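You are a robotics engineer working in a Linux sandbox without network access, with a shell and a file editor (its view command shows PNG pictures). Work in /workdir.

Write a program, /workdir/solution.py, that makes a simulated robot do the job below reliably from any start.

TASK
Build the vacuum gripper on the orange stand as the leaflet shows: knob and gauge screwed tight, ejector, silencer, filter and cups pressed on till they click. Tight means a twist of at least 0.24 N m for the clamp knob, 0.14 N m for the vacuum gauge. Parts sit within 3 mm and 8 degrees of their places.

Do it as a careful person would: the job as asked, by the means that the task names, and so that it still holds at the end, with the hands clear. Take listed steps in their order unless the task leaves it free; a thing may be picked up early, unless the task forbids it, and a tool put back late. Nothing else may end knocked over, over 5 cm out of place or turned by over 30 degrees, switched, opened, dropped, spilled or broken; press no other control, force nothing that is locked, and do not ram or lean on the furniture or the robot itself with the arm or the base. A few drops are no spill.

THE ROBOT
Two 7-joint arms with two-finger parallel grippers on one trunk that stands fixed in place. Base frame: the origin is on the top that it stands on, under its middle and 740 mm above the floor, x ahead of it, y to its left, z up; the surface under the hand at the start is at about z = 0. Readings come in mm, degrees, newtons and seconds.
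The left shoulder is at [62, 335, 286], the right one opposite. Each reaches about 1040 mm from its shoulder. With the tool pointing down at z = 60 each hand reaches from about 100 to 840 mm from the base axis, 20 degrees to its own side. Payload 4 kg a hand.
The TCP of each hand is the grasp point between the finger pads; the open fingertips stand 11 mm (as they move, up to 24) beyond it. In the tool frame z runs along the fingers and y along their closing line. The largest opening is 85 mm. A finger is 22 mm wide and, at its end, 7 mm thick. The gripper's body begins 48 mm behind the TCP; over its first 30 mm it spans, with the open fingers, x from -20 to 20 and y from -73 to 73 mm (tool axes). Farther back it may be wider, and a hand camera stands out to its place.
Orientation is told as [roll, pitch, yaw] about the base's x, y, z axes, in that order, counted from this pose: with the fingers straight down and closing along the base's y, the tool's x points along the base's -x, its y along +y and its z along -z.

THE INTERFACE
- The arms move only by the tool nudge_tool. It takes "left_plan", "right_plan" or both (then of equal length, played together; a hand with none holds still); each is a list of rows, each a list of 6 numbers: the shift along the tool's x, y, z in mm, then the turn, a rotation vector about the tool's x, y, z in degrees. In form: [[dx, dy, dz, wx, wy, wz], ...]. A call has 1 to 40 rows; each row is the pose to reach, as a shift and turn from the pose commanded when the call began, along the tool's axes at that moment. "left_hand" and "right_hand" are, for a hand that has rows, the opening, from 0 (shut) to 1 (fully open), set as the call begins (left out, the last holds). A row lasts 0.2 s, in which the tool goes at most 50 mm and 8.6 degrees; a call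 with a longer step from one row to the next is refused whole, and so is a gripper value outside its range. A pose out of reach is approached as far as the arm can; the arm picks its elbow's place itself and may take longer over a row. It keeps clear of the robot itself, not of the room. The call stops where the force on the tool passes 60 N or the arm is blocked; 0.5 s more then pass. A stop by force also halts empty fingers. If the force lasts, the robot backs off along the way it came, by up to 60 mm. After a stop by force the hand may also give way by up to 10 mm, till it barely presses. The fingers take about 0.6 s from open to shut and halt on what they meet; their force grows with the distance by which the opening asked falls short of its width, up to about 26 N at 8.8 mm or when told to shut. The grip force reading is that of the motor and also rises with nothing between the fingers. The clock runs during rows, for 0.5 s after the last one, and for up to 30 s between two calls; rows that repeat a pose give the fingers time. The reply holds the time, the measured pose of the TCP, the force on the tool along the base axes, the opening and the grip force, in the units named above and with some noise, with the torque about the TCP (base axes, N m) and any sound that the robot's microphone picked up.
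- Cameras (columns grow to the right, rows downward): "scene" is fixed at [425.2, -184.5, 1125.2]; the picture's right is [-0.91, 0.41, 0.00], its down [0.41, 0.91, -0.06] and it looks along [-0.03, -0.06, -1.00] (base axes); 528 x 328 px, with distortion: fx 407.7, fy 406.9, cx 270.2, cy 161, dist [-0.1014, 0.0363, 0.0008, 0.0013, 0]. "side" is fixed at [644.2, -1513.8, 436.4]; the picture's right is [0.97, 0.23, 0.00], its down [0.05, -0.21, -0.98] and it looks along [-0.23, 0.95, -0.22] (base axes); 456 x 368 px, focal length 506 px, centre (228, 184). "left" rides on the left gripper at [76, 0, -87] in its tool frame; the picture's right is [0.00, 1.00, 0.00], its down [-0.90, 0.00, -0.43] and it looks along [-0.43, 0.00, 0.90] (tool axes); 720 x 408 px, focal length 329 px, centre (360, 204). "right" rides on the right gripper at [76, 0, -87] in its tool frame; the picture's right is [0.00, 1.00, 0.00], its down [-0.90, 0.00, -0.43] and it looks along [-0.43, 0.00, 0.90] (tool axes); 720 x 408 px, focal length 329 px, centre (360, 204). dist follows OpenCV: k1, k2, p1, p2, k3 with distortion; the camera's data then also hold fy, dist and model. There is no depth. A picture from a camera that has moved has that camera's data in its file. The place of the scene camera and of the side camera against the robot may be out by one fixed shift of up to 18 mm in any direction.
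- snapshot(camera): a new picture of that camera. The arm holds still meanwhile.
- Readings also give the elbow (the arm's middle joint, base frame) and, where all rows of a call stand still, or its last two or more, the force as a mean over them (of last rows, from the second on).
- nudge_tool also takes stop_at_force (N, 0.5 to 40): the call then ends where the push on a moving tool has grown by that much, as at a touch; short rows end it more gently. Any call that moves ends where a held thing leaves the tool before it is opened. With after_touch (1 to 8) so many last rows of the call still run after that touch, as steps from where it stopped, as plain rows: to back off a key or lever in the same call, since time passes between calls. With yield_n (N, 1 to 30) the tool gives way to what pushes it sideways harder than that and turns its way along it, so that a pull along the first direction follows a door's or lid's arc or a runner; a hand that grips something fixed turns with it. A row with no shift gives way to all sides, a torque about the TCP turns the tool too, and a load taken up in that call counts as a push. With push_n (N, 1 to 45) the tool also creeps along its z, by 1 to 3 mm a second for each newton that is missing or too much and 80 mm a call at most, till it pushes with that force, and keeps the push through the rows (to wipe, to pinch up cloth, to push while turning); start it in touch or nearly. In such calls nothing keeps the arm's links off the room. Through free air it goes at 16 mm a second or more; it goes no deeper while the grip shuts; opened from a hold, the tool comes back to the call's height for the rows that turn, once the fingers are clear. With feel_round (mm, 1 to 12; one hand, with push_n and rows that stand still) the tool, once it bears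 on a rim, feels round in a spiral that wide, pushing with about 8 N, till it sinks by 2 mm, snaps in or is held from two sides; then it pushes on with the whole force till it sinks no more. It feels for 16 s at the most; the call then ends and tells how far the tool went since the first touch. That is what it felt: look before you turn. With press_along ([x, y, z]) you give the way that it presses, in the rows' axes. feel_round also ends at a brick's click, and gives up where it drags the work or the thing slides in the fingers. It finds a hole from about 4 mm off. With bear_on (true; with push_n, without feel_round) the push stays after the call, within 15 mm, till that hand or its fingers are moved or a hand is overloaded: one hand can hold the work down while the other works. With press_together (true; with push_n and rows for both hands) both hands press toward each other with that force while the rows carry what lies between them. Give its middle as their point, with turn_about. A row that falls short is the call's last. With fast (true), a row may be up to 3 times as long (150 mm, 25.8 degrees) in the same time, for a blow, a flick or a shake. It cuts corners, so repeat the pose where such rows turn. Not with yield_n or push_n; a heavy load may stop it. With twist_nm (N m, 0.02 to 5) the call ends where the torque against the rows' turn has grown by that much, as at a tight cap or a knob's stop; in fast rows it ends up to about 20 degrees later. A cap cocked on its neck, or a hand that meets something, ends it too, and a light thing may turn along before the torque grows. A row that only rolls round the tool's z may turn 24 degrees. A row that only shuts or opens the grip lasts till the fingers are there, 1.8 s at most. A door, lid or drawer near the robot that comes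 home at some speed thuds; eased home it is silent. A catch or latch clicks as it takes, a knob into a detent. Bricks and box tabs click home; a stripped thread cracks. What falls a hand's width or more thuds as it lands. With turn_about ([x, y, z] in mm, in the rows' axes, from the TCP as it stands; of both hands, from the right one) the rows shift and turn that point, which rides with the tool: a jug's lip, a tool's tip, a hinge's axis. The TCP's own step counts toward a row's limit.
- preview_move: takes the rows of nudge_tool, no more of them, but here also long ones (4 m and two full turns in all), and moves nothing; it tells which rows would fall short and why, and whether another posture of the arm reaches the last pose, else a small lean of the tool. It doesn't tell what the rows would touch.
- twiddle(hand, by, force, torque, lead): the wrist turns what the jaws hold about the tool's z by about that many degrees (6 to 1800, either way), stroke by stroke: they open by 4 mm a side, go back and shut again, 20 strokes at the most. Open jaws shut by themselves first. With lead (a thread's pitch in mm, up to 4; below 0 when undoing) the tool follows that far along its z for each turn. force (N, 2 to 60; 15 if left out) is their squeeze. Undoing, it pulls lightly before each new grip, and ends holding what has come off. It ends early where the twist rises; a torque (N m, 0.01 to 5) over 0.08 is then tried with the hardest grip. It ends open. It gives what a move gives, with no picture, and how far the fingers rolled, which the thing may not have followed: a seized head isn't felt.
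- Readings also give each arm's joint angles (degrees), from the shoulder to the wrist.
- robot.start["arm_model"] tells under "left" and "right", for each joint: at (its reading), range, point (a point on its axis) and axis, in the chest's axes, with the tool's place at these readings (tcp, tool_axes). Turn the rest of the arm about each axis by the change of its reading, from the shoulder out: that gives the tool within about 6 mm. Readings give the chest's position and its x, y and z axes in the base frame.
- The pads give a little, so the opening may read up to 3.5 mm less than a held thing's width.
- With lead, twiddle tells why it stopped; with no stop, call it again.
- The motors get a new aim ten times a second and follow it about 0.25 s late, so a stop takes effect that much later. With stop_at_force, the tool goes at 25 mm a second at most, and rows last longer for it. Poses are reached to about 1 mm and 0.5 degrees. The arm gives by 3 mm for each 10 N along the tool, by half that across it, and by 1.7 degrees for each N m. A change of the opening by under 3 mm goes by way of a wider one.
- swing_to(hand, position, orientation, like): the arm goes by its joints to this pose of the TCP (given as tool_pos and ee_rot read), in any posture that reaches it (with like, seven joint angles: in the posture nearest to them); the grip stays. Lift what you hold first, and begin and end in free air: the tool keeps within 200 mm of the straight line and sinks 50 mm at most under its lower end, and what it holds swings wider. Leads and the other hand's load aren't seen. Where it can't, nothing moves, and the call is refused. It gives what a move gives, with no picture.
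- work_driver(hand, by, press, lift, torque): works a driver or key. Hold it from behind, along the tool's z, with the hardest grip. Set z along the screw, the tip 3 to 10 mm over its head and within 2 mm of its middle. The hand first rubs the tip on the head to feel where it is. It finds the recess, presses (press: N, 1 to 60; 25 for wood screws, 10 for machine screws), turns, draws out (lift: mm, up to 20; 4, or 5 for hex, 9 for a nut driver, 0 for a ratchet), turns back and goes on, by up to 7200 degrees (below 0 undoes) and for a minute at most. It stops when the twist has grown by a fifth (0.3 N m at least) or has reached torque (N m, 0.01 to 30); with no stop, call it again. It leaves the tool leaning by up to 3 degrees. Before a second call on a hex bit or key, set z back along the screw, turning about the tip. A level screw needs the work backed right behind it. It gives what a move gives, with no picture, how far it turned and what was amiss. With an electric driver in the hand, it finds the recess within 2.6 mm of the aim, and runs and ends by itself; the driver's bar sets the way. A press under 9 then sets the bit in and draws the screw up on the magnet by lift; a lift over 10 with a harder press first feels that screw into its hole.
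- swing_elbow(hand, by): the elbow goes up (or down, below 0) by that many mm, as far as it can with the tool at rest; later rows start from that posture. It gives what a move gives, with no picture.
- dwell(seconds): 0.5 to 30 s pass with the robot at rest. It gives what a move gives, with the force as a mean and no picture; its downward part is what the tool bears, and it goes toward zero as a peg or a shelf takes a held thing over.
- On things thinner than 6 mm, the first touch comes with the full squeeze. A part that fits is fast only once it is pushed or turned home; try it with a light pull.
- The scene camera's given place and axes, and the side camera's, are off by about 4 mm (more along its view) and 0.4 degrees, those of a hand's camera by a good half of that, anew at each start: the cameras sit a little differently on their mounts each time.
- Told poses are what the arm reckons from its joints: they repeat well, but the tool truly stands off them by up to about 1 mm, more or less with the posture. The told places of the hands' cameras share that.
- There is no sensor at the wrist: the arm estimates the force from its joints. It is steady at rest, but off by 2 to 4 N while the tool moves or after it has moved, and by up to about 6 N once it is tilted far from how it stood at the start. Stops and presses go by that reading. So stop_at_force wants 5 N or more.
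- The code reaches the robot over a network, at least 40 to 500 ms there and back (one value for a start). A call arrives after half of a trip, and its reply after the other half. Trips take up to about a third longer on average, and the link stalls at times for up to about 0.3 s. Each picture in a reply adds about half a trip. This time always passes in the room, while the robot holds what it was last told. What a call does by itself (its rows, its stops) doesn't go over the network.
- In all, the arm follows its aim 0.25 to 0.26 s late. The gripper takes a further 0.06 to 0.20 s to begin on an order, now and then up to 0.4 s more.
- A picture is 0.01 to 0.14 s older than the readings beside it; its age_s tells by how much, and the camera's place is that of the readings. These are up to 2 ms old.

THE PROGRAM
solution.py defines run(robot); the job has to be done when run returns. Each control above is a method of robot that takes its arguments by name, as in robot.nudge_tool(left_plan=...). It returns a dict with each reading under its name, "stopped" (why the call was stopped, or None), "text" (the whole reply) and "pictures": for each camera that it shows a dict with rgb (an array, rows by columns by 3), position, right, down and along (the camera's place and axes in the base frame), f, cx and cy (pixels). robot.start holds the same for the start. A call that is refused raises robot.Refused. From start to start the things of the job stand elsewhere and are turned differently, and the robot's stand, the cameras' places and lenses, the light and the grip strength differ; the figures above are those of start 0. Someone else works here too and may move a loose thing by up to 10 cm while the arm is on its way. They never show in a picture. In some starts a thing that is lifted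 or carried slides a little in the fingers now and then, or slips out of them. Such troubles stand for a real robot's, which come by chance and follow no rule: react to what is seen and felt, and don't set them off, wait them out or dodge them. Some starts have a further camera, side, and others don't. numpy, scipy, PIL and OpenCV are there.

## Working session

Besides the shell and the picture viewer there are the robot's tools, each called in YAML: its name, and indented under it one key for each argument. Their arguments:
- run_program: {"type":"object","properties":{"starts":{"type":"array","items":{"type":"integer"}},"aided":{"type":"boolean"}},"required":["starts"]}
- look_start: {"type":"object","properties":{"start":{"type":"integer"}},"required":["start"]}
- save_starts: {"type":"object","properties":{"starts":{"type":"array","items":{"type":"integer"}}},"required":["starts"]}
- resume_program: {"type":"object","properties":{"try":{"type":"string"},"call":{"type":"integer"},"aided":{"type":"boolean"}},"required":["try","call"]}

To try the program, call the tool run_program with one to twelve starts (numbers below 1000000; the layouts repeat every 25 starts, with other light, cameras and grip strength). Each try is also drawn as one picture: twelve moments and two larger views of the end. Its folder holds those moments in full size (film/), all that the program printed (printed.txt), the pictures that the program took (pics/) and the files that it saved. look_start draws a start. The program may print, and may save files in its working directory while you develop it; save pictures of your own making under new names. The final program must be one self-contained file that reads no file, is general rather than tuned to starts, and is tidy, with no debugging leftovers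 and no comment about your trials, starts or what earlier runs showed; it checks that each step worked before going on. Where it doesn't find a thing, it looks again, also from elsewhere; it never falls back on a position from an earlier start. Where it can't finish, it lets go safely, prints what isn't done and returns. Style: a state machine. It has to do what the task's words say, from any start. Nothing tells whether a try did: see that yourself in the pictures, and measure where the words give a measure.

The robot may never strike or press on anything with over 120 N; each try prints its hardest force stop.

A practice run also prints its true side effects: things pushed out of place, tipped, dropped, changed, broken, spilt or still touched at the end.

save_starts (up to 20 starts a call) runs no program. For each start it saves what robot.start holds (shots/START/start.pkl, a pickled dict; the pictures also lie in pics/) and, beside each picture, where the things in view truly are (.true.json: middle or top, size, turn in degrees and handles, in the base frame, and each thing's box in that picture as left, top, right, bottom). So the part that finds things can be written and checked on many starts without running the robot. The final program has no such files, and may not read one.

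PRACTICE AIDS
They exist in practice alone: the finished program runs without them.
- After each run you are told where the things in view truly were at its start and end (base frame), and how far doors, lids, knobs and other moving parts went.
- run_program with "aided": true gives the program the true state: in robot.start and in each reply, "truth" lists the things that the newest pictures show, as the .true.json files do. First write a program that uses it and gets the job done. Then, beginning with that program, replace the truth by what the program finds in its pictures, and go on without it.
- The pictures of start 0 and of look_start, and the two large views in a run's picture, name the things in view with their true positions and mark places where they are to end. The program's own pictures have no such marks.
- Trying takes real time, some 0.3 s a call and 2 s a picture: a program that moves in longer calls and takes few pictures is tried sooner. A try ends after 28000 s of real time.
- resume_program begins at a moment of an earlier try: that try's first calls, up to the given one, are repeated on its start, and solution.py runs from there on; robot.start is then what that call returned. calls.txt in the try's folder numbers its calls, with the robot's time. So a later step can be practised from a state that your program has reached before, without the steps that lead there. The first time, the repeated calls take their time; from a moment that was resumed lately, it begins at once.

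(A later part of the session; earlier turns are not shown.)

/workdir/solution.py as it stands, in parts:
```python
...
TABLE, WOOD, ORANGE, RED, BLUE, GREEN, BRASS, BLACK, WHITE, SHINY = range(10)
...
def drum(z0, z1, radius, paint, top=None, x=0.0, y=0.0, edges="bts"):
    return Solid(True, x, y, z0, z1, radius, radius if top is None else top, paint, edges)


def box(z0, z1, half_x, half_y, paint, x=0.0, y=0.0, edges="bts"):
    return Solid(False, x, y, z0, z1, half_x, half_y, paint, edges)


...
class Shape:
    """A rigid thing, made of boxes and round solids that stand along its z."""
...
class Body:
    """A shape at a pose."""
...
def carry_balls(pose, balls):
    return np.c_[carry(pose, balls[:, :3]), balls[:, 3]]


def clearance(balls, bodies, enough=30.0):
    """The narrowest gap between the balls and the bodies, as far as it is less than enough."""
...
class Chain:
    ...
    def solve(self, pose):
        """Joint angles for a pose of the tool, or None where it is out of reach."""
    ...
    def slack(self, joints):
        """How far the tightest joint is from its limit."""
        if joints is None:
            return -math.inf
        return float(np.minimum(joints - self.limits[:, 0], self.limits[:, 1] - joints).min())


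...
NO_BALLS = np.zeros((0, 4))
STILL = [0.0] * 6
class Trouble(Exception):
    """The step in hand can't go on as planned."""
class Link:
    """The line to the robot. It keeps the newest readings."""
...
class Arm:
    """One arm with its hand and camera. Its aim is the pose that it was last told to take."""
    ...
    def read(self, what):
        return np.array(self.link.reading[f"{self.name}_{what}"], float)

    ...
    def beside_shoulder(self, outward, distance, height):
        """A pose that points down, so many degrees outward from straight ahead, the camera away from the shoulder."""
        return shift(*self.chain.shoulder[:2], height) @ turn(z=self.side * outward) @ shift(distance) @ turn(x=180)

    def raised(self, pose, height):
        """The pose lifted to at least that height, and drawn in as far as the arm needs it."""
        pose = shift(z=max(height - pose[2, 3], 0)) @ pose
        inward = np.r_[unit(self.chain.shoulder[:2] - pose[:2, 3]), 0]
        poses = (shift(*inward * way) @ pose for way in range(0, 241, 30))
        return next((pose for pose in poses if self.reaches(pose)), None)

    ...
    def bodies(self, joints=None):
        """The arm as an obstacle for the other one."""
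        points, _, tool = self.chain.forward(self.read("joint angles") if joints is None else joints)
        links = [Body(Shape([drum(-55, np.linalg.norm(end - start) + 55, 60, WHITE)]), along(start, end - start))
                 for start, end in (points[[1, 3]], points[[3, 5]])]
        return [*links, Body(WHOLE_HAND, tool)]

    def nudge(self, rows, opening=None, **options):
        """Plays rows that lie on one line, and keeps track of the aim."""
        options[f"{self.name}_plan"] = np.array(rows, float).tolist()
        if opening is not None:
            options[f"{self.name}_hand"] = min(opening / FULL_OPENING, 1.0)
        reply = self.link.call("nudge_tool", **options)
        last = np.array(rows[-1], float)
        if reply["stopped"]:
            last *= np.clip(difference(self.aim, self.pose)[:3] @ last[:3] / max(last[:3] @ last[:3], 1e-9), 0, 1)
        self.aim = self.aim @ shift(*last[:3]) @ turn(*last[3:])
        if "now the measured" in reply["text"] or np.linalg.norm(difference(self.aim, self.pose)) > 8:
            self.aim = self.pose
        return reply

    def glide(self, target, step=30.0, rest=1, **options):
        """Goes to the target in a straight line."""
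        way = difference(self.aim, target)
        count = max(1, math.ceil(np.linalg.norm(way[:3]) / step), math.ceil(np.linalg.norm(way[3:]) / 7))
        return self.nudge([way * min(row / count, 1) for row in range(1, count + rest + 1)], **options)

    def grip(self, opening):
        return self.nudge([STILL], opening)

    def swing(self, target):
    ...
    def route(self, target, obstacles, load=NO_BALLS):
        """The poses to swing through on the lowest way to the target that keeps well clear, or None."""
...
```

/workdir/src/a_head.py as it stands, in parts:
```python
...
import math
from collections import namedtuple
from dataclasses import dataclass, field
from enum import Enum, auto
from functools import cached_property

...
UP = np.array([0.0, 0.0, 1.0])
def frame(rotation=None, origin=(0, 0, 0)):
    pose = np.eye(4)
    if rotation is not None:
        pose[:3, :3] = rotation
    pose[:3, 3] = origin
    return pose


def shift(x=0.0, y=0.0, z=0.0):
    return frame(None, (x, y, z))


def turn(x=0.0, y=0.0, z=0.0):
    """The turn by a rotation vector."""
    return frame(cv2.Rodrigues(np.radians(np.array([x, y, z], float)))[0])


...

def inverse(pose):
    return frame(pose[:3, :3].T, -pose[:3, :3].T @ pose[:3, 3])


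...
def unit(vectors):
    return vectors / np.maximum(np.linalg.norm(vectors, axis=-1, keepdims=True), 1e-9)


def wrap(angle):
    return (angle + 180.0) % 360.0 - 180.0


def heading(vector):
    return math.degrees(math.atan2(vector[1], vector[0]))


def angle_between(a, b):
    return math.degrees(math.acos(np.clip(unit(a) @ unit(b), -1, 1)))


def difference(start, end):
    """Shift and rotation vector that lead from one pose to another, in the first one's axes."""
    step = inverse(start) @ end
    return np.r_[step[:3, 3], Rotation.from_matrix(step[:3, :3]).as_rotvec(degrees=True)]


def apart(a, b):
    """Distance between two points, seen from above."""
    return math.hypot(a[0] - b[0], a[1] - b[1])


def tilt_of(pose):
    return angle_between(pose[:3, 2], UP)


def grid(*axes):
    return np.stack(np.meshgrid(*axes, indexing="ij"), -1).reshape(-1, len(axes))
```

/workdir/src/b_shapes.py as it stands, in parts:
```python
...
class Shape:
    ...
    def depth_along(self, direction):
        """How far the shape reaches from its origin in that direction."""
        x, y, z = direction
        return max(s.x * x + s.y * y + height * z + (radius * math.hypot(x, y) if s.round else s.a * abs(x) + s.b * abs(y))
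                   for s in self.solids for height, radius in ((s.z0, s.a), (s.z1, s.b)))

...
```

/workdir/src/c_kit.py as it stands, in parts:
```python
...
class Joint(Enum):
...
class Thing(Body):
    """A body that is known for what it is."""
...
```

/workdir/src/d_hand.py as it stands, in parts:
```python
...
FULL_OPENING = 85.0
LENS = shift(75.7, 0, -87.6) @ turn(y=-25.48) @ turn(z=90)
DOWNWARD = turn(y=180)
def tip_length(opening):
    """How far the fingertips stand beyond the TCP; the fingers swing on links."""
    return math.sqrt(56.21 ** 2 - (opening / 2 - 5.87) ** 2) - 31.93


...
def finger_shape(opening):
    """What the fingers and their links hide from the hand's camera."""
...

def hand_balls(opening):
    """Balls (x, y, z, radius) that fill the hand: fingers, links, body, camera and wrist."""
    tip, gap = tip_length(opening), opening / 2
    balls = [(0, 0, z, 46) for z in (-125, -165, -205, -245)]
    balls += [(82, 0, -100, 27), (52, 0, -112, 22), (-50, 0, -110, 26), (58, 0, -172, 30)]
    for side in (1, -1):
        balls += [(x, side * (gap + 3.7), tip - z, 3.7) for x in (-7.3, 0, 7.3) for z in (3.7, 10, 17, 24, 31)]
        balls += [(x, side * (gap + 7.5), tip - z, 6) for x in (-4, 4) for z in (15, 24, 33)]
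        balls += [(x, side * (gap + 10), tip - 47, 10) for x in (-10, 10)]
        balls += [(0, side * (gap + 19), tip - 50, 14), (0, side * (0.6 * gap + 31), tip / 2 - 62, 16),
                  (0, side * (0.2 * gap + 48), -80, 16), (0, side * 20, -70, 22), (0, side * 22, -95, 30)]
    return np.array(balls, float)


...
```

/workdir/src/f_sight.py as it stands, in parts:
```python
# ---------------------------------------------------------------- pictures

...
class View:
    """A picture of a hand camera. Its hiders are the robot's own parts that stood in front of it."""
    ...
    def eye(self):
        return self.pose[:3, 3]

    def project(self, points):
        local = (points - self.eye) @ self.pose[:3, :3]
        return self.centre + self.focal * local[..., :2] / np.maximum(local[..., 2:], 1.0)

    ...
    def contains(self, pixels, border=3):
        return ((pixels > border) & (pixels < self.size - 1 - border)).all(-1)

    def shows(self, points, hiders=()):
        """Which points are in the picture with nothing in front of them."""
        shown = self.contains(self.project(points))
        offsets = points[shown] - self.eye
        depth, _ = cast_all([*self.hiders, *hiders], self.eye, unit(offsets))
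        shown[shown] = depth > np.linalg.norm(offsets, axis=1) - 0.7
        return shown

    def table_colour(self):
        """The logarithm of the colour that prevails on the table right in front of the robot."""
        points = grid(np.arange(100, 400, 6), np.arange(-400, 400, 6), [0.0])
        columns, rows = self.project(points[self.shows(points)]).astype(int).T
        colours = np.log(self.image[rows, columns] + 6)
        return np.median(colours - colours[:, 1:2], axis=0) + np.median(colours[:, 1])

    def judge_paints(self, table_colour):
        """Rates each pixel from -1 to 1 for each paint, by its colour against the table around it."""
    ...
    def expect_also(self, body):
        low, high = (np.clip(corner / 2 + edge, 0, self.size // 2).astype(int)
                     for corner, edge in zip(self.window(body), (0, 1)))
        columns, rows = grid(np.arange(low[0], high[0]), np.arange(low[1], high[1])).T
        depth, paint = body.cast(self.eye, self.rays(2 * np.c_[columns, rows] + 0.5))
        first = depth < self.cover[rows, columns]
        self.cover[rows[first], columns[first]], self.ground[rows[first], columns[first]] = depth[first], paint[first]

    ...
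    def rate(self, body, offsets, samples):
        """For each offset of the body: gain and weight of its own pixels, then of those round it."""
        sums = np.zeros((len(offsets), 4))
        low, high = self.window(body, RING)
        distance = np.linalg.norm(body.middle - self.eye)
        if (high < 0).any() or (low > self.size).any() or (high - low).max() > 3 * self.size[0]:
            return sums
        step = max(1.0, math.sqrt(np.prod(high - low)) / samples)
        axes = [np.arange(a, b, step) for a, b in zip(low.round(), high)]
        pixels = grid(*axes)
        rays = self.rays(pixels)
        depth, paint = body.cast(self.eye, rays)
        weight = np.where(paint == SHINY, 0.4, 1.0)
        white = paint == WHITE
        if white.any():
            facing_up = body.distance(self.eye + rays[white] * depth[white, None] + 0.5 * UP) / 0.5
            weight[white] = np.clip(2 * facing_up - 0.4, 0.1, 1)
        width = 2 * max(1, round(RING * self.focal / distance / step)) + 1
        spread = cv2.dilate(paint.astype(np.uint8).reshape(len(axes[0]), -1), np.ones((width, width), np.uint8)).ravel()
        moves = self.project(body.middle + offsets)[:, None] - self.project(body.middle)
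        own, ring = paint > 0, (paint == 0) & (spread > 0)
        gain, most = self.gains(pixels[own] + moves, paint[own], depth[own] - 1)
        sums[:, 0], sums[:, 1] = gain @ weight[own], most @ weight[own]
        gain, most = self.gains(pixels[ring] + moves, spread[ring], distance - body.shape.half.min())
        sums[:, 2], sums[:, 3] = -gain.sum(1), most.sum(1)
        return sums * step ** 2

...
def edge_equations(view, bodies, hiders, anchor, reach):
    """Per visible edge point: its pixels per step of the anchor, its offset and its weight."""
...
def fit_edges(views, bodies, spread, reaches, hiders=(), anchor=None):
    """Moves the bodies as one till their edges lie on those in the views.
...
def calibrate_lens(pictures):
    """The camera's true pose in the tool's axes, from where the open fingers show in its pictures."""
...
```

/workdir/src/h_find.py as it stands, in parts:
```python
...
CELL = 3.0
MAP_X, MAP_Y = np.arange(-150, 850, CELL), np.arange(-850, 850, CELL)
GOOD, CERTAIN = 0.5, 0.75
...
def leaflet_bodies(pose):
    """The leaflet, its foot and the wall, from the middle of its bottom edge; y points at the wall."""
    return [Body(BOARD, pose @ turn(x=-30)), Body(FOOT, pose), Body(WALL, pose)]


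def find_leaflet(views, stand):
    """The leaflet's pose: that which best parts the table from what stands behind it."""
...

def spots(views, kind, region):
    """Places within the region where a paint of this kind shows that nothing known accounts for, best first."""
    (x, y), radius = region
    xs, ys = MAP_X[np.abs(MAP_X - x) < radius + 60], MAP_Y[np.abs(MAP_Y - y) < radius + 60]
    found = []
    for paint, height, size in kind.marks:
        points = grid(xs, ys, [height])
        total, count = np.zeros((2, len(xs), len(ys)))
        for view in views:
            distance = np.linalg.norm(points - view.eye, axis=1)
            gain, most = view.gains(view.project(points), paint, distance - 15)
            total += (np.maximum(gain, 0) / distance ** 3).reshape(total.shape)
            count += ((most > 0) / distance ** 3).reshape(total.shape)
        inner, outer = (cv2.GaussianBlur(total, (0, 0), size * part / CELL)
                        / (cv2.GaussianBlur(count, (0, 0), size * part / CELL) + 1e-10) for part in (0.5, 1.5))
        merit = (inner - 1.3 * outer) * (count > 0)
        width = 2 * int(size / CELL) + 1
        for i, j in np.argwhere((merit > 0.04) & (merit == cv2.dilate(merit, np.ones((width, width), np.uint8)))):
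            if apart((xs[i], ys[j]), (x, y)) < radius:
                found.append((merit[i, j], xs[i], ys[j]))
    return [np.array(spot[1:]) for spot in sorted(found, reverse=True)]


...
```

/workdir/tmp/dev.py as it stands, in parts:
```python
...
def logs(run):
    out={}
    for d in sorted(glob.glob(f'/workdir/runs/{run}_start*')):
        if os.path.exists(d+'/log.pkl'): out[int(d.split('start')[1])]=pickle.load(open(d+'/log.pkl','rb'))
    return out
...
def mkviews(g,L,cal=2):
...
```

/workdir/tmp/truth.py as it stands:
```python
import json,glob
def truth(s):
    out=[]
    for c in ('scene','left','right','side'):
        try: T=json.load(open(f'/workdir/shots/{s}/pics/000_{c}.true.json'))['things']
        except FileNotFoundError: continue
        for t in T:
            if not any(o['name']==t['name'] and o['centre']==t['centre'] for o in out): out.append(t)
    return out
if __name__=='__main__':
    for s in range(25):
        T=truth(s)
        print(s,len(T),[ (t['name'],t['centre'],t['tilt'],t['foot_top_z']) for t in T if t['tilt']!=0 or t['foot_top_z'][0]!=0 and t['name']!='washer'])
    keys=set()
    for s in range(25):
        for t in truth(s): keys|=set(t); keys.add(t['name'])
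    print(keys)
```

```bash
cd /workdir; python3 - <<'E'
p='src/f_sight.py'; s=open(p).read()
s=s.replace('''        """For each offset of the body: gain and weight of its own pixels, then of those round it."""
        sums = np.zeros((len(offsets), 4))''','''        """Per offset of the body, for its own pixels and for those round it: gain, weight in sight, whole weight."""
        sums = np.zeros((len(offsets), 2, 3))''')
s=s.replace('''        sums[:, 0], sums[:, 1] = gain @ weight[own], most @ weight[own]
''','''        sums[:, 0] = np.c_[gain @ weight[own], most @ weight[own], np.full(len(offsets), weight[own].sum())]
''')
s=s.replace('''        sums[:, 2], sums[:, 3] = -gain.sum(1), most.sum(1)
''','''        sums[:, 1] = np.c_[-gain.sum(1), most.sum(1), np.full(len(offsets), ring.sum())]
''')
open(p,'w').write(s)
p='src/a_head.py'; s=open(p).read()
s=s.replace("from functools import cached_property","from functools import cache, cached_property").replace("from dataclasses import dataclass, field","from dataclasses import dataclass, replace").replace("from collections import namedtuple","from collections import Counter, namedtuple")
s=s.replace('''def inverse(pose):''','''def lifted(pose, height):
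    return shift(z=height) @ pose


def inverse(pose):''')
open(p,'w').write(s)
p='src/h_find.py'; s=open(p).read()
s=s[:s.index('def spots(')]+'''def map_table(views):
    """For each cell of the map: how far it lies inside the outline of what the views show of the table."""
    points = grid(MAP_X, MAP_Y, [0.0])
    gain, most = np.sum([view.gains(view.project(points), BLUE, np.linalg.norm(points - view.eye, axis=1) - 15)
                         for view in views], axis=0)
    bare = (gain < -0.7 * most).astype(np.uint8).reshape(len(MAP_X), -1)
    count, labels, sizes, _ = cv2.connectedComponentsWithStats(cv2.erode(bare, np.ones((3, 3), np.uint8)))
    inside = np.zeros_like(bare)
    if count > 1:
        cv2.fillConvexPoly(inside, cv2.convexHull(np.argwhere(labels == 1 + sizes[1:, 4].argmax())[:, ::-1]), 1)
    return CELL * cv2.distanceTransform(inside, cv2.DIST_L2, 5)


def spots(views, kind, region, level):
    """Places within the region where a paint of this kind shows that nothing known accounts for, best first."""
    (x, y), radius = region
    xs, ys = MAP_X[np.abs(MAP_X - x) < radius + 60], MAP_Y[np.abs(MAP_Y - y) < radius + 60]
    found = []
    for paint, height, size in kind.marks:
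        points = grid(xs, ys, [level + height])
        total, count = np.zeros((2, len(xs), len(ys)))
        for view in views:
            distance = np.linalg.norm(points - view.eye, axis=1)
            gain, most = view.gains(view.project(points), paint, distance - 15)
            total += (np.maximum(gain, 0) / distance ** 3).reshape(total.shape)
            count += ((most > 0) / distance ** 3).reshape(total.shape)
        inner, outer = (cv2.GaussianBlur(total, (0, 0), size * part / CELL)
                        / (cv2.GaussianBlur(count, (0, 0), size * part / CELL) + 1e-10) for part in (0.5, 1.5))
        merit = (inner - 1.2 * outer) * (count > 0)
        width = 2 * int(size / CELL) + 1
        for i, j in np.argwhere((merit > 0.04) & (merit == cv2.dilate(merit, np.ones((width, width), np.uint8)))):
            if apart((xs[i], ys[j]), (x, y)) < radius:
                found.append((merit[i, j], xs[i], ys[j]))
    return [np.array(spot[1:]) for spot in sorted(found, reverse=True)]


@dataclass
class Ground:
    """What things may stand on: a level plane and the furniture on it."""
    level: float = 0.0
    furniture: tuple = ()

    def height(self, kind, place):
        height = self.level
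        for support in self.furniture if kind.width else ():
            x, y, _ = carry(inverse(support.pose), (*place[:2], 0))
            base, post = support.shape.solids[:2]
            if support.kind is REST and kind is WASHER and math.hypot(x, y) < 12:
                height = max(height, post.z1)
            elif abs(x) < base.a and abs(y) < base.b:
                height = max(height, base.z1)
        return height

    def resting(self, kind, place, yaw, tilt):
        """The pose of a thing that rests with its middle over the place. Its x is the side that is uppermost."""
        pose = turn(z=yaw) @ turn(y=-tilt)
        middle = carry(pose, kind.shape.middle)
        height = self.height(kind, place) + kind.shape.depth_along(-pose[2, :3])
        return shift(place[0] - middle[0], place[1] - middle[1], height) @ pose


def qualities(views, body, offsets, slack=False):
    """From 0 to 1, how well the views show the body at each of a square of offsets.

    With slack, each view may put the body one offset further, since no two of them agree exactly.
    """
    rated = np.array([view.rate(body, offsets, 24) for view in views])
    if slack and len(views) > 1:
        side, steps = math.isqrt(len(offsets)), grid((0, -1, 1), (0, -1, 1))
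        for sums in rated:
            gain = np.pad(sums[:, :, 0].sum(1).reshape(side, side), 1, constant_values=-np.inf)
            choice = np.argmax([np.roll(gain, -step, (0, 1))[1:-1, 1:-1].ravel() for step in steps], axis=0)
            sums[:] = (sums + 2 * sums[np.arange(len(offsets)) + steps[choice] @ (side, 1)]) / 3
    gain, seen = rated[..., 0].sum(0), rated[..., 1].sum(0)
    shares = gain / (np.maximum(seen, (0.65, 0.5) * rated[..., 2].max(0)) + 10)
    return 0.7 * shares.min(1) + 0.3 * shares.max(1)


def best_fit(views, kind, place, tilt, ground):
    """The thing of this kind and tilt that best fits the views near the place."""
    span = 360 / (kind.sides or (2 if kind is SLEEVE and tilt == LYING else 1))
    yaw_step = 15 if kind.sides else {0: 0, LEANING: 45, INVERTED: 0}.get(tilt, 30)
    yaws = np.arange(0, span, yaw_step or span)
    step, count = max(3.0, kind.shape.reach / 12), 4 if kind.shape.reach < 60 else 6
    for stage in range(3):
        offsets = grid(*[step * np.arange(-count, count + 1)] * 2, [0.0])
        rated = np.array([qualities(views, Body(kind.shape, ground.resting(kind, place, yaw, tilt)), offsets, stage > 0)
                          for yaw in yaws])
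        turned, moved = np.unravel_index(rated.argmax(), rated.shape)
        place, yaw, quality = place + offsets[moved, :2], yaws[turned], rated.max()
        if quality < 0.15:
            break
        step, count, yaw_step = max(step / 2, 1.0), 3 - stage, yaw_step / 2
        yaws = np.unique(yaw + yaw_step * np.arange(-1, 2))
    unlikely = {0: 0.0, LEANING: 0.07}.get(tilt, 0.03)
    return Thing.at(kind, ground.resting(kind, place, yaw, tilt), quality - unlikely)


def recognise(views, kind, place, ground):
    """The thing of this kind that best fits the views near the place, however it lies."""
    point = np.r_[place, ground.level + 10]
    views = sorted((view for view in views if view.contains(view.project(point), -40)),
                   key=lambda view: np.linalg.norm(view.eye - point))[:4]
    best = Thing.at(kind, shift(*point), -1.0)
    for tilt in kind.tilts if views else ():
        best = max(best, best_fit(views, kind, place, tilt, ground), key=lambda thing: thing.quality)
        if not 0.05 < best.quality < 0.85:
            break
    return best


def polish(views, thing, hiders):
    """Brings a thing's edges onto those in the views, and tells its sides apart by what is on it."""
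    tilt = tilt_of(thing.pose)
    lean = 8 if 5 < tilt < 45 else 0
    yaw = 6 if thing.kind.sides or 45 < tilt < 135 else 0
    scale = max(view.focal / np.linalg.norm(view.eye - thing.middle) for view in views)
    move, _ = fit_edges(views, [thing], (3, 3, 0.5 + lean / 3, lean, lean, yaw),
                        (1.5 + 2 * scale, 1.5 + scale, 2, 1.5), hiders, shift(*thing.middle))
    thing.pose = move @ thing.pose
    if thing.kind in (PLATE, FRAME):
        turns = [thing.pose @ turn(z=yaw) for yaw in np.arange(0, 360, 360 / thing.kind.sides)]
        thing.pose = max(turns, key=lambda pose: sum(
            view.rate(Body(thing.shape, pose), np.zeros((1, 3)), 200)[0, 0, 0] for view in views))


def pin_merit(views, stand_pose, hiders):
    """How clearly the views show the stand's small pin where this pose has it."""
    body, rest = (Body(Shape(solids), stand_pose) for solids in (STAND.shape.solids[-2:], STAND.shape.solids[:-2]))
    rows = np.vstack([edge_equations(view, [body], [rest, *hiders], stand_pose, 2) for view in views])
    return float(np.sum(rows[:, 7] * (np.abs(rows[:, 6]) < 1.2)) / (len(rows) + 20))


'''
open(p,'w').write(s)
E
cat > src/i_world.py <<'E'
# ---------------------------------------------------------------- what is where

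EVERYWHERE = ((300.0, 0.0), 850.0)
TABLE_TOP = Body(Shape([box(-400, 0, 2000, 2000, TABLE)]), np.eye(4))
MAST = [Body(Shape([drum(0, 84, 60, SHINY), box(80, 114, 110, 32, SHINY, x=-22)]), np.eye(4)),
        Body(Shape([drum(0, 900, 26, SHINY)]), shift(0, 0, 100) @ turn(y=-18))]
ARM_BASE = Shape([drum(0, 160, 50, SHINY), drum(160, 340, 56, SHINY)])


def levelled(pose, height):
    return shift(pose[0, 3], pose[1, 3], height) @ turn(z=heading(pose[:, 0]))


class World:
    """What the robot has seen of its table, and how many steps of the leaflet are done."""

    def __init__(self, arms):
        self.room = [*MAST, *(Body(ARM_BASE, shift(*arm.chain.shoulder[:2])) for arm in arms)]
        self.furniture, self.loose = [], []
        self.stand = self.leaflet = self.frame_pose = None
        self.inland_map = np.zeros((len(MAP_X), len(MAP_Y)))
        self.done = 0

    def seat(self, step):
        """The pose of a step's part once it is home."""
        on_stand = self.stand.pose @ shift(*LEAFLET[1].place)
        frame_pose = on_stand if self.frame_pose is None else self.frame_pose
        if step.kind is FRAME:
            return frame_pose
        return (self.stand.pose if step.base is STAND else frame_pose) @ shift(*step.place)

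    def assembly(self, steps):
        return [Thing.at(step.kind, self.seat(step)) for step in LEAFLET[:steps]]

    def bodies(self, without=None):
        return [*self.room, *self.furniture, *self.assembly(self.done), *(p for p in self.loose if p is not without)]

    def missing(self, held=None):
        """How many of each kind are still needed and not known to be anywhere."""
        return (Counter(step.kind for step in LEAFLET[self.done:])
                - Counter(part.kind for part in [*self.loose, held] if part))

    def inland(self, places):
        """How far inside the table's edge these places are."""
        cells = (np.asarray(places)[..., :2] - (MAP_X[0], MAP_Y[0])) / CELL
        rows, columns = np.moveaxis(np.clip(cells, 0, np.array(self.inland_map.shape) - 1).astype(int), -1, 0)
        return self.inland_map[rows, columns]

    def expect(self, views, held=None):
        for view in views:
            view.expect([*self.bodies(), *filter(None, [held])])

    def detect(self, views, wanted, region, level=0.0, least=GOOD):
        """Finds up to the wanted number of each kind within the region; the views then expect them."""
        ground, candidates = Ground(level, tuple(self.furniture)), []
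        for kind, count in wanted.items():
            tried = []
            for place in [p for p in spots(views, kind, region, level) if self.inland(p) > 4][:count + 5]:
                if sum(thing.quality > CERTAIN for thing in tried) >= count:
                    break
                if all(apart(place, thing.middle) > kind.shape.half[1] or thing.quality < GOOD for thing in tried):
                    tried.append(recognise(views, kind, place, ground))
            candidates += tried
        found, known = [], self.bodies()
        for thing in sorted(candidates, key=lambda thing: -thing.quality):
            if (thing.quality > least and sum(other.kind is thing.kind for other in found) < wanted[thing.kind]
                    and clearance(thing.balls(), [*known, *found]) > -5):
                polish(views, thing, [*known, *found])
                found.append(thing)
        for view, thing in itertools.product(views, found):
            view.expect_also(thing)
        return found

    def find_stand(self, views):
        """Finds the stand and the leaflet behind it, and tells whether that worked."""
        self.expect(views)
        self.inland_map = map_table(views)
        self.furniture = self.detect(views, {STAND: 1}, EVERYWHERE)
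        if self.furniture:
            self.stand = self.furniture[0]
            pose = find_leaflet(views, self.stand)
            move, _ = fit_edges(views, leaflet_bodies(pose)[:1], (6, 6, 0, 0, 0, 1.5), (6, 4, 3, 2), anchor=pose)
            self.leaflet = move @ pose
            self.room += leaflet_bodies(self.leaflet)
        return bool(self.furniture)

    def find_furniture(self, views):
        """Finds the trays, and which way the stand is turned; its pin is likeliest away from the leaflet."""
        self.expect(views)
        polish(views, self.stand, self.room)
        for kind in (WIDE_TRAY, NARROW_TRAY, REST):
            self.furniture += self.detect(views, {kind: 1}, EVERYWHERE, least=0.35)
        self.stand.pose = max((self.stand.pose @ turn(z=yaw) for yaw in range(0, 360, 90)),
                              key=lambda pose: pin_merit(views, pose, self.room) + 0.1 * pose[:, 1] @ self.leaflet[:, 1])

    def update(self, views, region, held=None, target=None, level=0.0):
        """Forgets the loose parts that the views miss, looks afresh at the target, and adds what has turned up."""
        if target:
            self.loose.remove(target)
        loose, self.loose = self.loose, []
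        self.expect(views, held)
        offsets = grid(*[np.arange(-4.0, 5, 2)] * 2, [0.0])
        for part in loose:
            gain, seen, whole = np.array([view.rate(part, offsets, 16)[:, 0] for view in views]).T
            if gain.sum(1).max() >= -0.1 * whole.max():
                self.loose.append(part)
        for view, part in itertools.product(views, self.loose):
            view.expect_also(part)
        missing = self.missing(held)
        kinds = dict.fromkeys(step.kind for step in LEAFLET[self.done:])
        self.loose += self.detect(views, {k: 1 for k in kinds if k.sides and missing[k]}, region, level)
        self.loose += self.detect(views, {k: missing[k] + 1 for k in kinds if not k.sides}, region, level)
        if target and all(apart(part.middle, target.middle) > 14 for part in self.loose):
            faint = recognise(views, target.kind, target.middle[:2], Ground(level, tuple(self.furniture)))
            if faint.quality > 0.28:
                polish(views, faint, self.bodies())
                self.loose.append(faint)

    def refit(self, view, hiders=()):
        """Fits the stand and the frame on it to a close view of them."""
        reaches, mounted = (8, 5, 3, 2, 1.5), self.assembly(self.done)
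        self.stand.pose = levelled(self.stand.pose, 0)
        move, _ = fit_edges([view], [self.stand], (1.5, 1.5, 0.6, 0, 0, 0.7), reaches, [*mounted, *self.loose, *hiders])
        self.stand.pose = move @ self.stand.pose
        if self.frame_pose is not None:
            self.frame_pose = levelled(self.frame_pose, LEAFLET[1].place[2])
            move, _ = fit_edges([view], [Body(FRAME.shape, self.frame_pose)], (2, 2, 0.6, 0, 0, 3), (12, *reaches),
                                [*mounted[2:], *hiders])
            self.frame_pose = move @ self.frame_pose


E
cat > src/j_plan.py <<'E'
# ---------------------------------------------------------------- planning

LOOK_RISE = 62.0   # the hand looks at a part from this high above its grasp
HOVER = 9.0        # and at a pin with the part this high above it
CARRY_LEVEL = 150.0
OVER = turn(z=180)


@dataclass(eq=False)
class Plan:
    """One trip of a part: to its step of the leaflet or, with no step, to another place on the table."""
    arm: Arm
    part: Thing
    start: np.ndarray   # the part's pose, rolled to suit the hold
    hold: np.ndarray    # the tool's pose in the part's axes
    opening: float
    tilt: float         # of the part when it is put down
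    cost: float
    goal: np.ndarray = None
    step: Step = None

    @property
    def grasp(self):
        return self.start @ self.hold


def wide_opening(kind):
    """The opening for a look at a part, which keeps the fingers out of the picture."""
    return min(max(kind.width + 20, 56), FULL_OPENING)


def straight_hold(kind):
    return shift(z=kind.tip + tip_length(kind.width)) @ DOWNWARD


@cache
def slanted_hold(kind, slant, tilt, goal):
    """The best hold at a slant to the part's axis whose fingertips clear the table at both tilts, or None."""
    if slant == 0:
        return straight_hold(kind)
    tips = grid(np.arange(-12.0, 13), [0.0], np.arange(-4, kind.shape.height + 5))
    across, _, upward = turn(y=slant)[:3, :3].T
    clear = np.ones(len(tips), bool)
    for rest in (tilt, goal):
        up = turn(y=rest)[:3, 2]
        clear &= tips @ up - 11 * abs(across @ up) > 1.6 - kind.shape.depth_along(-up)
    band = grid([0.0], [0.0], np.linspace(*kind.band, 12)) - tips[:, None]
    depth = np.minimum(band @ upward, 11 - np.abs(band @ across))
    contact = clear * (np.clip(depth / 3, 0, 1) + np.clip(depth / 100, 0, 1)).mean(1)
    if contact.max() * np.ptp(kind.band) < 2.5:
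        return None
    return shift(*tips[contact.argmax()]) @ turn(y=slant) @ DOWNWARD @ shift(z=-tip_length(kind.width))


def ways_to_hold(part, slants):
    """Yields the part's pose, rolled or turned end for end where that looks the same, a hold and the tilt it leads to."""
    kind, tilt = part.kind, tilt_of(part.pose)
    lying = 45 < tilt < 135
    rolls = [0] if lying else np.arange(0, 360, 360 / (kind.sides or 24))
    poses = [part.pose]
    if kind is SLEEVE and lying:
        poses.append(part.pose @ shift(z=kind.shape.height) @ turn(x=180))
    for slant in slants:
        goal = 0 if slant <= 50 else LYING
        hold = slanted_hold(kind, slant, round(tilt) if tilt > 45 else 0, goal) if abs(slant - tilt) < 53 else None
        for pose, roll in itertools.product(poses, rolls) if hold is not None else ():
            for side in (hold, hold @ OVER) if slant else (hold,):
                yield (pose, turn(z=roll) @ side, goal) if kind.sides else (pose @ turn(z=roll), side, goal)


class Planner:
    """Chooses grasps, and places for the parts, that the arms can reach without touching anything else."""

    def __init__(self, arms, world):
        self.arms, self.world = arms, world
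        self.parking = {}
        self.failures = []

    def other(self, arm):
        return self.arms[arm is self.arms[0]]

    def choose_parking(self):
        """For each arm, the pose farthest to its side that keeps clear of the wall."""
        for arm in self.arms:
            poses = [arm.beside_shoulder(outward, 260, 380) for outward in (70, 40, 10, -20, -50)]
            hand = hand_balls(FULL_OPENING)
            self.parking[arm] = max(poses, key=lambda pose: clearance(carry_balls(pose, hand), self.world.room, 50))

    def obstacles(self, arm, without=None, steps=0):
        """All that the arm has to keep clear of, with the other arm parked and at least so many steps done."""
        other = self.other(arm)
        return [*self.world.bodies(without), *self.world.assembly(steps)[self.world.done:],
                *other.bodies(other.chain.solve(self.parking[other]))]

    def leeway(self, arm, tool, opening, obstacles, rise=LOOK_RISE, top_opening=None):
        """The gap round the hand as it comes straight down to the pose; below zero where it can't."""
        joints = [arm.chain.solve(lifted(tool, height)) for height in (0, rise)]
        tips = carry(tool, grid((-11, 11), (-opening / 2 - 7, opening / 2 + 7), [tip_length(opening)]))
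        if min(map(arm.chain.slack, joints)) < 5 or tips[:, 2].min() < 0.4:
            return -1.0
        hand = hand_balls(opening)
        balls = [arm.balls(joints[0], hand), arm.balls(joints[1], hand_balls(top_opening or opening)),
                 *(carry_balls(lifted(tool, height), hand) for height in np.arange(8, rise, 14))]
        bulky = balls[0][balls[0][:, 3] > 12]
        slabs = [body for body in obstacles if body in self.world.furniture]
        balls = np.vstack(balls)
        return min(clearance(balls, [body for body in obstacles if body not in slabs], 12) - 1.5,
                   2 * clearance(balls, slabs, 6) - 1, (bulky[:, 2] - bulky[:, 3]).min() - 6)

    def effort(self, arm, tool):
        """A small cost for a long way from where the arm is, and a large one for a pose that failed before."""
        way = difference(arm.aim, tool)
        cost = min(np.linalg.norm(way[:2]) / 60, 2) + min(np.linalg.norm(way[3:]) / 20, 1)
        cost += np.abs(arm.chain.solve(tool) - arm.read("joint angles")).max() / 100
        cost += max(15 - arm.chain.slack(arm.chain.solve(tool)), 0) / 3
        return cost + 12 * sum(name == arm.name and np.linalg.norm(difference(pose, tool)) < 35
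                               for name, pose in self.failures)

    def grasps(self, part, slants, arms=None, steps=0):
        """Yields the ways to pick the part up."""
        width = part.kind.width
        for arm in arms or self.arms:
            obstacles = self.obstacles(arm, part, steps)
            for pose, hold, tilt in ways_to_hold(part, slants):
                tool = pose @ hold
                if not arm.reaches(tool) or clearance(carry_balls(tool, hand_balls(width + 14)), [part]) < 3:
                    continue
                for play in (14, 8):
                    gap = self.leeway(arm, tool, width + play, obstacles, top_opening=wide_opening(part.kind))
                    if gap > (2 if play > 8 else 0):
                        cost = self.effort(arm, tool) - gap + (14 - play) + angle_between(tool[:3, 2], -UP) / 10
                        yield Plan(arm, part, pose, hold, width + play, tilt, cost - 10 * part.quality)
                        break

    def mounting(self, arm, step, hold):
        """The best pose to bring a part that is held like this home in, or None."""
        seat, obstacles = self.world.seat(step), self.obstacles(arm, steps=LEAFLET.index(step))
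        options = []
        for yaw in [0] if step.kind.sides else range(0, 360, 15):
            tool = seat @ turn(z=yaw) @ hold
            gap = self.leeway(arm, tool, step.kind.width + 10, obstacles, step.top - step.place[2] + HOVER)
            if gap > 0:
                outside = apart(carry(tool, LENS[:3, 3]), self.world.stand.middle) / 40
                options.append((self.effort(arm, tool) + outside - gap, yaw))
        return seat @ turn(z=min(options)[1]) if options else None

    def mount(self, parts, step):
        """A plan that takes one of the parts straight to its step, or None."""
        plans = [plan for part in parts if tilt_of(part.pose) < 45 for plan in self.grasps(part, [0])]
        hopeless = set()
        for plan in sorted(plans, key=lambda plan: plan.cost):
            goal = None if plan.arm in hopeless else self.mounting(plan.arm, step, plan.hold)
            if goal is not None:
                return replace(plan, goal=goal, step=step)
            if not step.kind.sides:
                hopeless.add(plan.arm)
        return None

    def free_place(self, plan):
        """A pose on the open table to put the plan's part in, from which it can go on, or None."""
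        kind, world, steps = plan.part.kind, self.world, len(LEAFLET)
        obstacles = self.obstacles(plan.arm, plan.part, steps)
        places = grid(np.arange(110.0, 600, 20), np.arange(-600.0, 600, 20), [25.0])
        free = np.min([body.distance(places + height * UP) for body in obstacles for height in (-20, 30)], axis=0)
        free = np.minimum(free - kind.shape.half[:2].min(), world.inland(places) - 90)
        costs = np.linalg.norm(places - plan.part.middle, axis=1) + np.linalg.norm(places - world.stand.middle, axis=1)
        costs -= 5 * np.minimum(free, 60)
        step = next(step for step in LEAFLET[world.done:] if step.kind is kind)
        mounters = [arm for arm in self.arms if kind.sides or self.mounting(arm, step, straight_hold(kind)) is not None]
        for place in places[free > 24][np.argsort(costs[free > 24])][:150]:
            for yaw in heading(plan.start[:, 1]) - 90 + np.array([0, 30, -30, 60, -60, 90, -90, 135, -135, 180]):
                goal = Ground().resting(kind, place, yaw, plan.tilt)
                there, tool = Thing.at(kind, goal), goal @ plan.hold
                if (self.leeway(plan.arm, tool, plan.opening, obstacles) > 5 and self.effort(plan.arm, tool) < 12
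                        and clearance(there.balls(), obstacles) > 18):
                    onward = self.grasps(there, [40, 50] if plan.tilt else [0], None if plan.tilt else mounters, steps)
                    if any(later.opening > kind.width + 8 and later.arm.reaches(later.grasp, 12) for later in onward):
                        return goal
                    if not plan.tilt and not kind.sides:
                        break
        return None

    def move(self, part):
        """A plan that puts the part on the open table, upright or a stage nearer to that, or None."""
        for slants in ([0], [15, 30, 40, 50], [130, 140], [90, 70, 110]):
            tried = set()
            for plan in sorted(self.grasps(part, slants), key=lambda plan: plan.cost):
                key = plan.arm, round(tilt_of(plan.hold)), plan.hold[2, 0] > 0
                if key not in tried:
                    tried.add(key)
                    plan.goal = self.free_place(plan)
                    if plan.goal is not None:
                        return plan
        return None

    def in_the_way(self, part):
        """Whether the part would hinder the plate or the frame, or be hard to get at once they are on."""
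        if part.kind.sides or apart(part.middle, self.world.stand.middle) > 230:
            return False
        if clearance(part.balls(), self.world.assembly(2)) < 22:
            return True
        steps = max(index for index, step in enumerate(LEAFLET) if step.kind is part.kind)
        slants = [0] if tilt_of(part.pose) < 45 else [40, 50, 130, 140]

        def widest(steps):
            return max((self.leeway(plan.arm, plan.grasp, part.kind.width + 14, self.obstacles(plan.arm, part, steps))
                        for plan in self.grasps(part, slants, steps=steps)), default=-1)

        later = widest(steps)
        return later < 6 and later < widest(0) - 0.5

    def next_plan(self):
        """What to carry next: a part that is in the way, the next step's part, or one that hinders its grasp."""
        world, step = self.world, LEAFLET[self.world.done]
        if step.kind in (PLATE, FRAME):
            nearest = sorted(world.loose, key=lambda part: min(apart(part.middle, arm.aim[:2, 3]) for arm in self.arms))
            plan = next(filter(None, map(self.move, filter(self.in_the_way, nearest))), None)
            if plan:
                return plan
        parts = [part for part in world.loose if part.kind is step.kind]
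        neighbours = [other for other in world.loose if other.kind is not step.kind
                      and any(clearance(other.balls(), [part], 50) < 50 for part in parts)]
        return self.mount(parts, step) or next(filter(None, map(self.move, parts + neighbours)), None)

    def lookouts(self, region, height, views):
        """Yields arms and poses to look from, till the views, which the caller adds to, show the region well."""
        (x, y), radius = region
        spacing = min(radius / 7, 35)
        cells = grid(np.arange(x - radius, x + radius, spacing), np.arange(y - radius, y + radius, spacing), [16.0])
        reach = np.min([np.linalg.norm(cells - arm.chain.shoulder, axis=1) for arm in self.arms], axis=0)
        fixed = [*self.world.room, *self.world.furniture, *self.world.assembly(self.world.done)]
        open_cells = np.min([body.distance(cells) for body in fixed], axis=0) > 5
        cells = cells[(np.linalg.norm(cells[:, :2] - (x, y), axis=1) < radius) & (reach < 790) & (cells[:, 0] > -40)
                      & open_cells & (carry(inverse(self.world.leaflet), cells)[:, 1] < 193)]

        def sight(view):
            near = np.clip(2.6 - np.linalg.norm(cells - view.eye, axis=1) / (0.65 * (height + 87)), 0, 1)
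            return near * view.shows(cells, fixed)

        options, lens = [], {"rgb": np.zeros((2, 2, 3), np.uint8), "f": 329, "cx": 360, "cy": 204}
        stride = min(radius, 150)
        for arm in self.arms:
            obstacles = self.obstacles(arm)
            for px, py, yaw in grid(np.arange(130, 600, stride), np.arange(-570, 600, stride), range(0, 360, 45)):
                pose = shift(px, py, height) @ turn(z=yaw) @ DOWNWARD
                if (apart((px, py), (x, y)) < radius + 60 and arm.reaches(pose, 12) and clearance(
                        arm.balls(arm.chain.solve(pose), hand_balls(FULL_OPENING)), obstacles, 40) >= 40):
                    view = View(lens, pose @ LENS, [Body(finger_shape(FULL_OPENING), pose)])
                    view.size = 2 * view.centre
                    options.append((arm, pose, sight(view)))
        for _ in range(10):
            seen = sum(map(sight, views), np.zeros(len(cells)))
            need = np.clip(1.7 - seen, 0, None) * np.where(self.world.inland(cells) > 0, 1, np.clip(0.5 - seen, 0, 1))
            gains = [np.minimum(need, adds) @ need / (1 + self.effort(arm, pose) / 8) for arm, pose, adds in options]
            if max(gains, default=0) < 0.008 * len(cells) + 1:
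                return
            yield options.pop(int(np.argmax(gains)))[:2]


E
cat > src/k_job.py <<'E'
# ---------------------------------------------------------------- the job

TOUCH = 8.0
MOST_SETBACKS, MOST_TRIPS = 14, 14   # within one step of the leaflet


class State(Enum):
    SURVEY = auto()
    CHOOSE = auto()
    SEARCH = auto()
    APPROACH = auto()
    GRASP = auto()
    CARRY = auto()
    SET_DOWN = auto()
    ALIGN = auto()
    INSERT = auto()
    SCREW = auto()
    PRESS = auto()
    VERIFY = auto()
    RECOVER = auto()
    FINISH = auto()


class Job:
    """The state machine. Each state is the method of its name, and returns the next state."""

    def __init__(self, robot):
        self.link = Link(robot)
        self.arms = [Arm(self.link, "left"), Arm(self.link, "right")]
        self.world = World(self.arms)
        self.planner = Planner(self.arms, self.world)
        self.plan = None
        self.holding = False
        self.looked_from = None
        self.last_seen = {}
        self.tries = Counter()

    def run(self):
        state = State.SURVEY
        while state is not State.FINISH:
            try:
                state = getattr(self, state.name.lower())()
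            except Trouble as trouble:
                print(f"{state.name.lower()}: {trouble}")
                self.tries["setbacks"] += 1
                state = State.RECOVER if self.planner.parking and self.tries["setbacks"] < MOST_SETBACKS else State.FINISH
        self.finish()

    # -- what several states do

    @property
    def held(self):
        return Thing.at(self.plan.part.kind, self.plan.arm.pose @ inverse(self.plan.hold)) if self.holding else None

    def look(self, arm):
        view = arm.view(arm.picture(), self.planner.other(arm).bodies())
        view.judge_paints(arm.table_colour)
        return view

    def check_hold(self):
        arm, kind = self.plan.arm, self.plan.part.kind
        if self.holding and not -6 < arm.opening - kind.width < 3:
            self.holding = False
            self.last_seen[kind] = arm.pose[:2, 3]
            raise Trouble(f"the {kind.name} is no longer in the fingers")

    def travel(self, arm, target):
        """Swings the arm to the target, round all that is known."""
        load = carry_balls(inverse(self.plan.hold), self.plan.part.shape.balls) if self.holding else NO_BALLS
        if self.holding and arm is not self.plan.arm:
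            load = NO_BALLS
        way = arm.route(target, [TABLE_TOP, *self.world.bodies(), *self.planner.other(arm).bodies()], load)
        try:
            if way is None:
                raise Trouble(f"there is no clear way for the {arm.name} arm")
            for pose in way:
                arm.swing(pose)
        except Trouble:
            if self.holding:
                self.check_hold()
            self.planner.failures.append((arm.name, target))
            raise

    def park(self, arm):
        if np.linalg.norm(difference(arm.aim, self.planner.parking[arm])) > 10:
            self.travel(arm, self.planner.parking[arm])

    def come_down_to(self, arm, pose, entry):
        """Brings the hand to the pose from straight above, where it arrives at the entry height or higher."""
        if apart(arm.aim[:3, 3], pose[:3, 3]) > 12 or np.linalg.norm(difference(arm.aim, pose)[3:]) > 16:
            self.park(self.planner.other(arm))
            self.rise(arm)
            above = arm.raised(pose, entry)
            self.travel(arm, pose if above is None else above)
        self.go(arm, pose)

    def go(self, arm, pose, **options):
        """A straight move that has to arrive."""
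        arm.glide(pose, **options)
        if self.holding:
            self.check_hold()
        if np.linalg.norm(difference(arm.pose, pose)) > 4:
            self.planner.failures.append((arm.name, pose))
            raise Trouble(f"the {arm.name} hand fell short of its pose")

    def rise(self, arm):
        """Lifts the hand, and what it holds, till both are well clear of everything."""
        carried = hand_balls(arm.opening)
        if self.holding and arm is self.plan.arm:
            carried = np.r_[carried, carry_balls(inverse(self.plan.hold), self.plan.part.shape.balls)]
        obstacles = [TABLE_TOP, *self.world.bodies()]
        heights = [height for height in range(0, 161, 10) if arm.reaches(lifted(arm.aim, height), 2)] or [0]
        height = max(heights, key=lambda height: clearance(carry_balls(lifted(arm.aim, height), carried), obstacles, 28))
        if height:
            arm.glide(lifted(arm.aim, height), step=20, rest=0)
        if self.holding:
            self.check_hold()

    def scan(self, region, height, views):
        """Adds views of the region, from as many places as it takes."""
        for arm, pose in self.planner.lookouts(region, height, views):
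            try:
                self.rise(self.planner.other(arm))
                self.park(self.planner.other(arm))
                self.rise(arm)
                if arm.opening < FULL_OPENING - 3:
                    arm.grip(FULL_OPENING)
                self.travel(arm, pose)
            except Trouble as trouble:
                print(f"look round: {trouble}")
                continue
            views.append(self.look(arm))
            if region is EVERYWHERE:
                views[-1].expect(self.world.bodies())
                self.world.inland_map = np.maximum(self.world.inland_map, map_table(views))
        self.looked_from = None
        return views

    def measure_hold(self, view):
        """Fits the held part to the view, since it may have slid. Returns the share of its edges that were found."""
        plan = self.plan
        part = Body(plan.part.shape, view.tool @ inverse(plan.hold))
        anchor = frame(view.tool[:3, :3], part.middle)
        fits = []
        for slide, pitch in ((0, 0), (5, 0), (0, 12), (0, -12), (10, 0)):
            guess = anchor @ shift(z=slide) @ turn(y=pitch) @ inverse(anchor)
            move, share = fit_edges([view], [Body(part.shape, guess @ part.pose)], (3, 0.3, 3, 0.2, 4, 0.3),
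                                    (8, 5, 3, 2, 1.5), anchor=guess @ anchor)
            fits.append((share - 0.05 * bool(fits), move @ guess))
        share, move = max(fits, key=lambda fit: fit[0])
        change = difference(anchor, move @ anchor)
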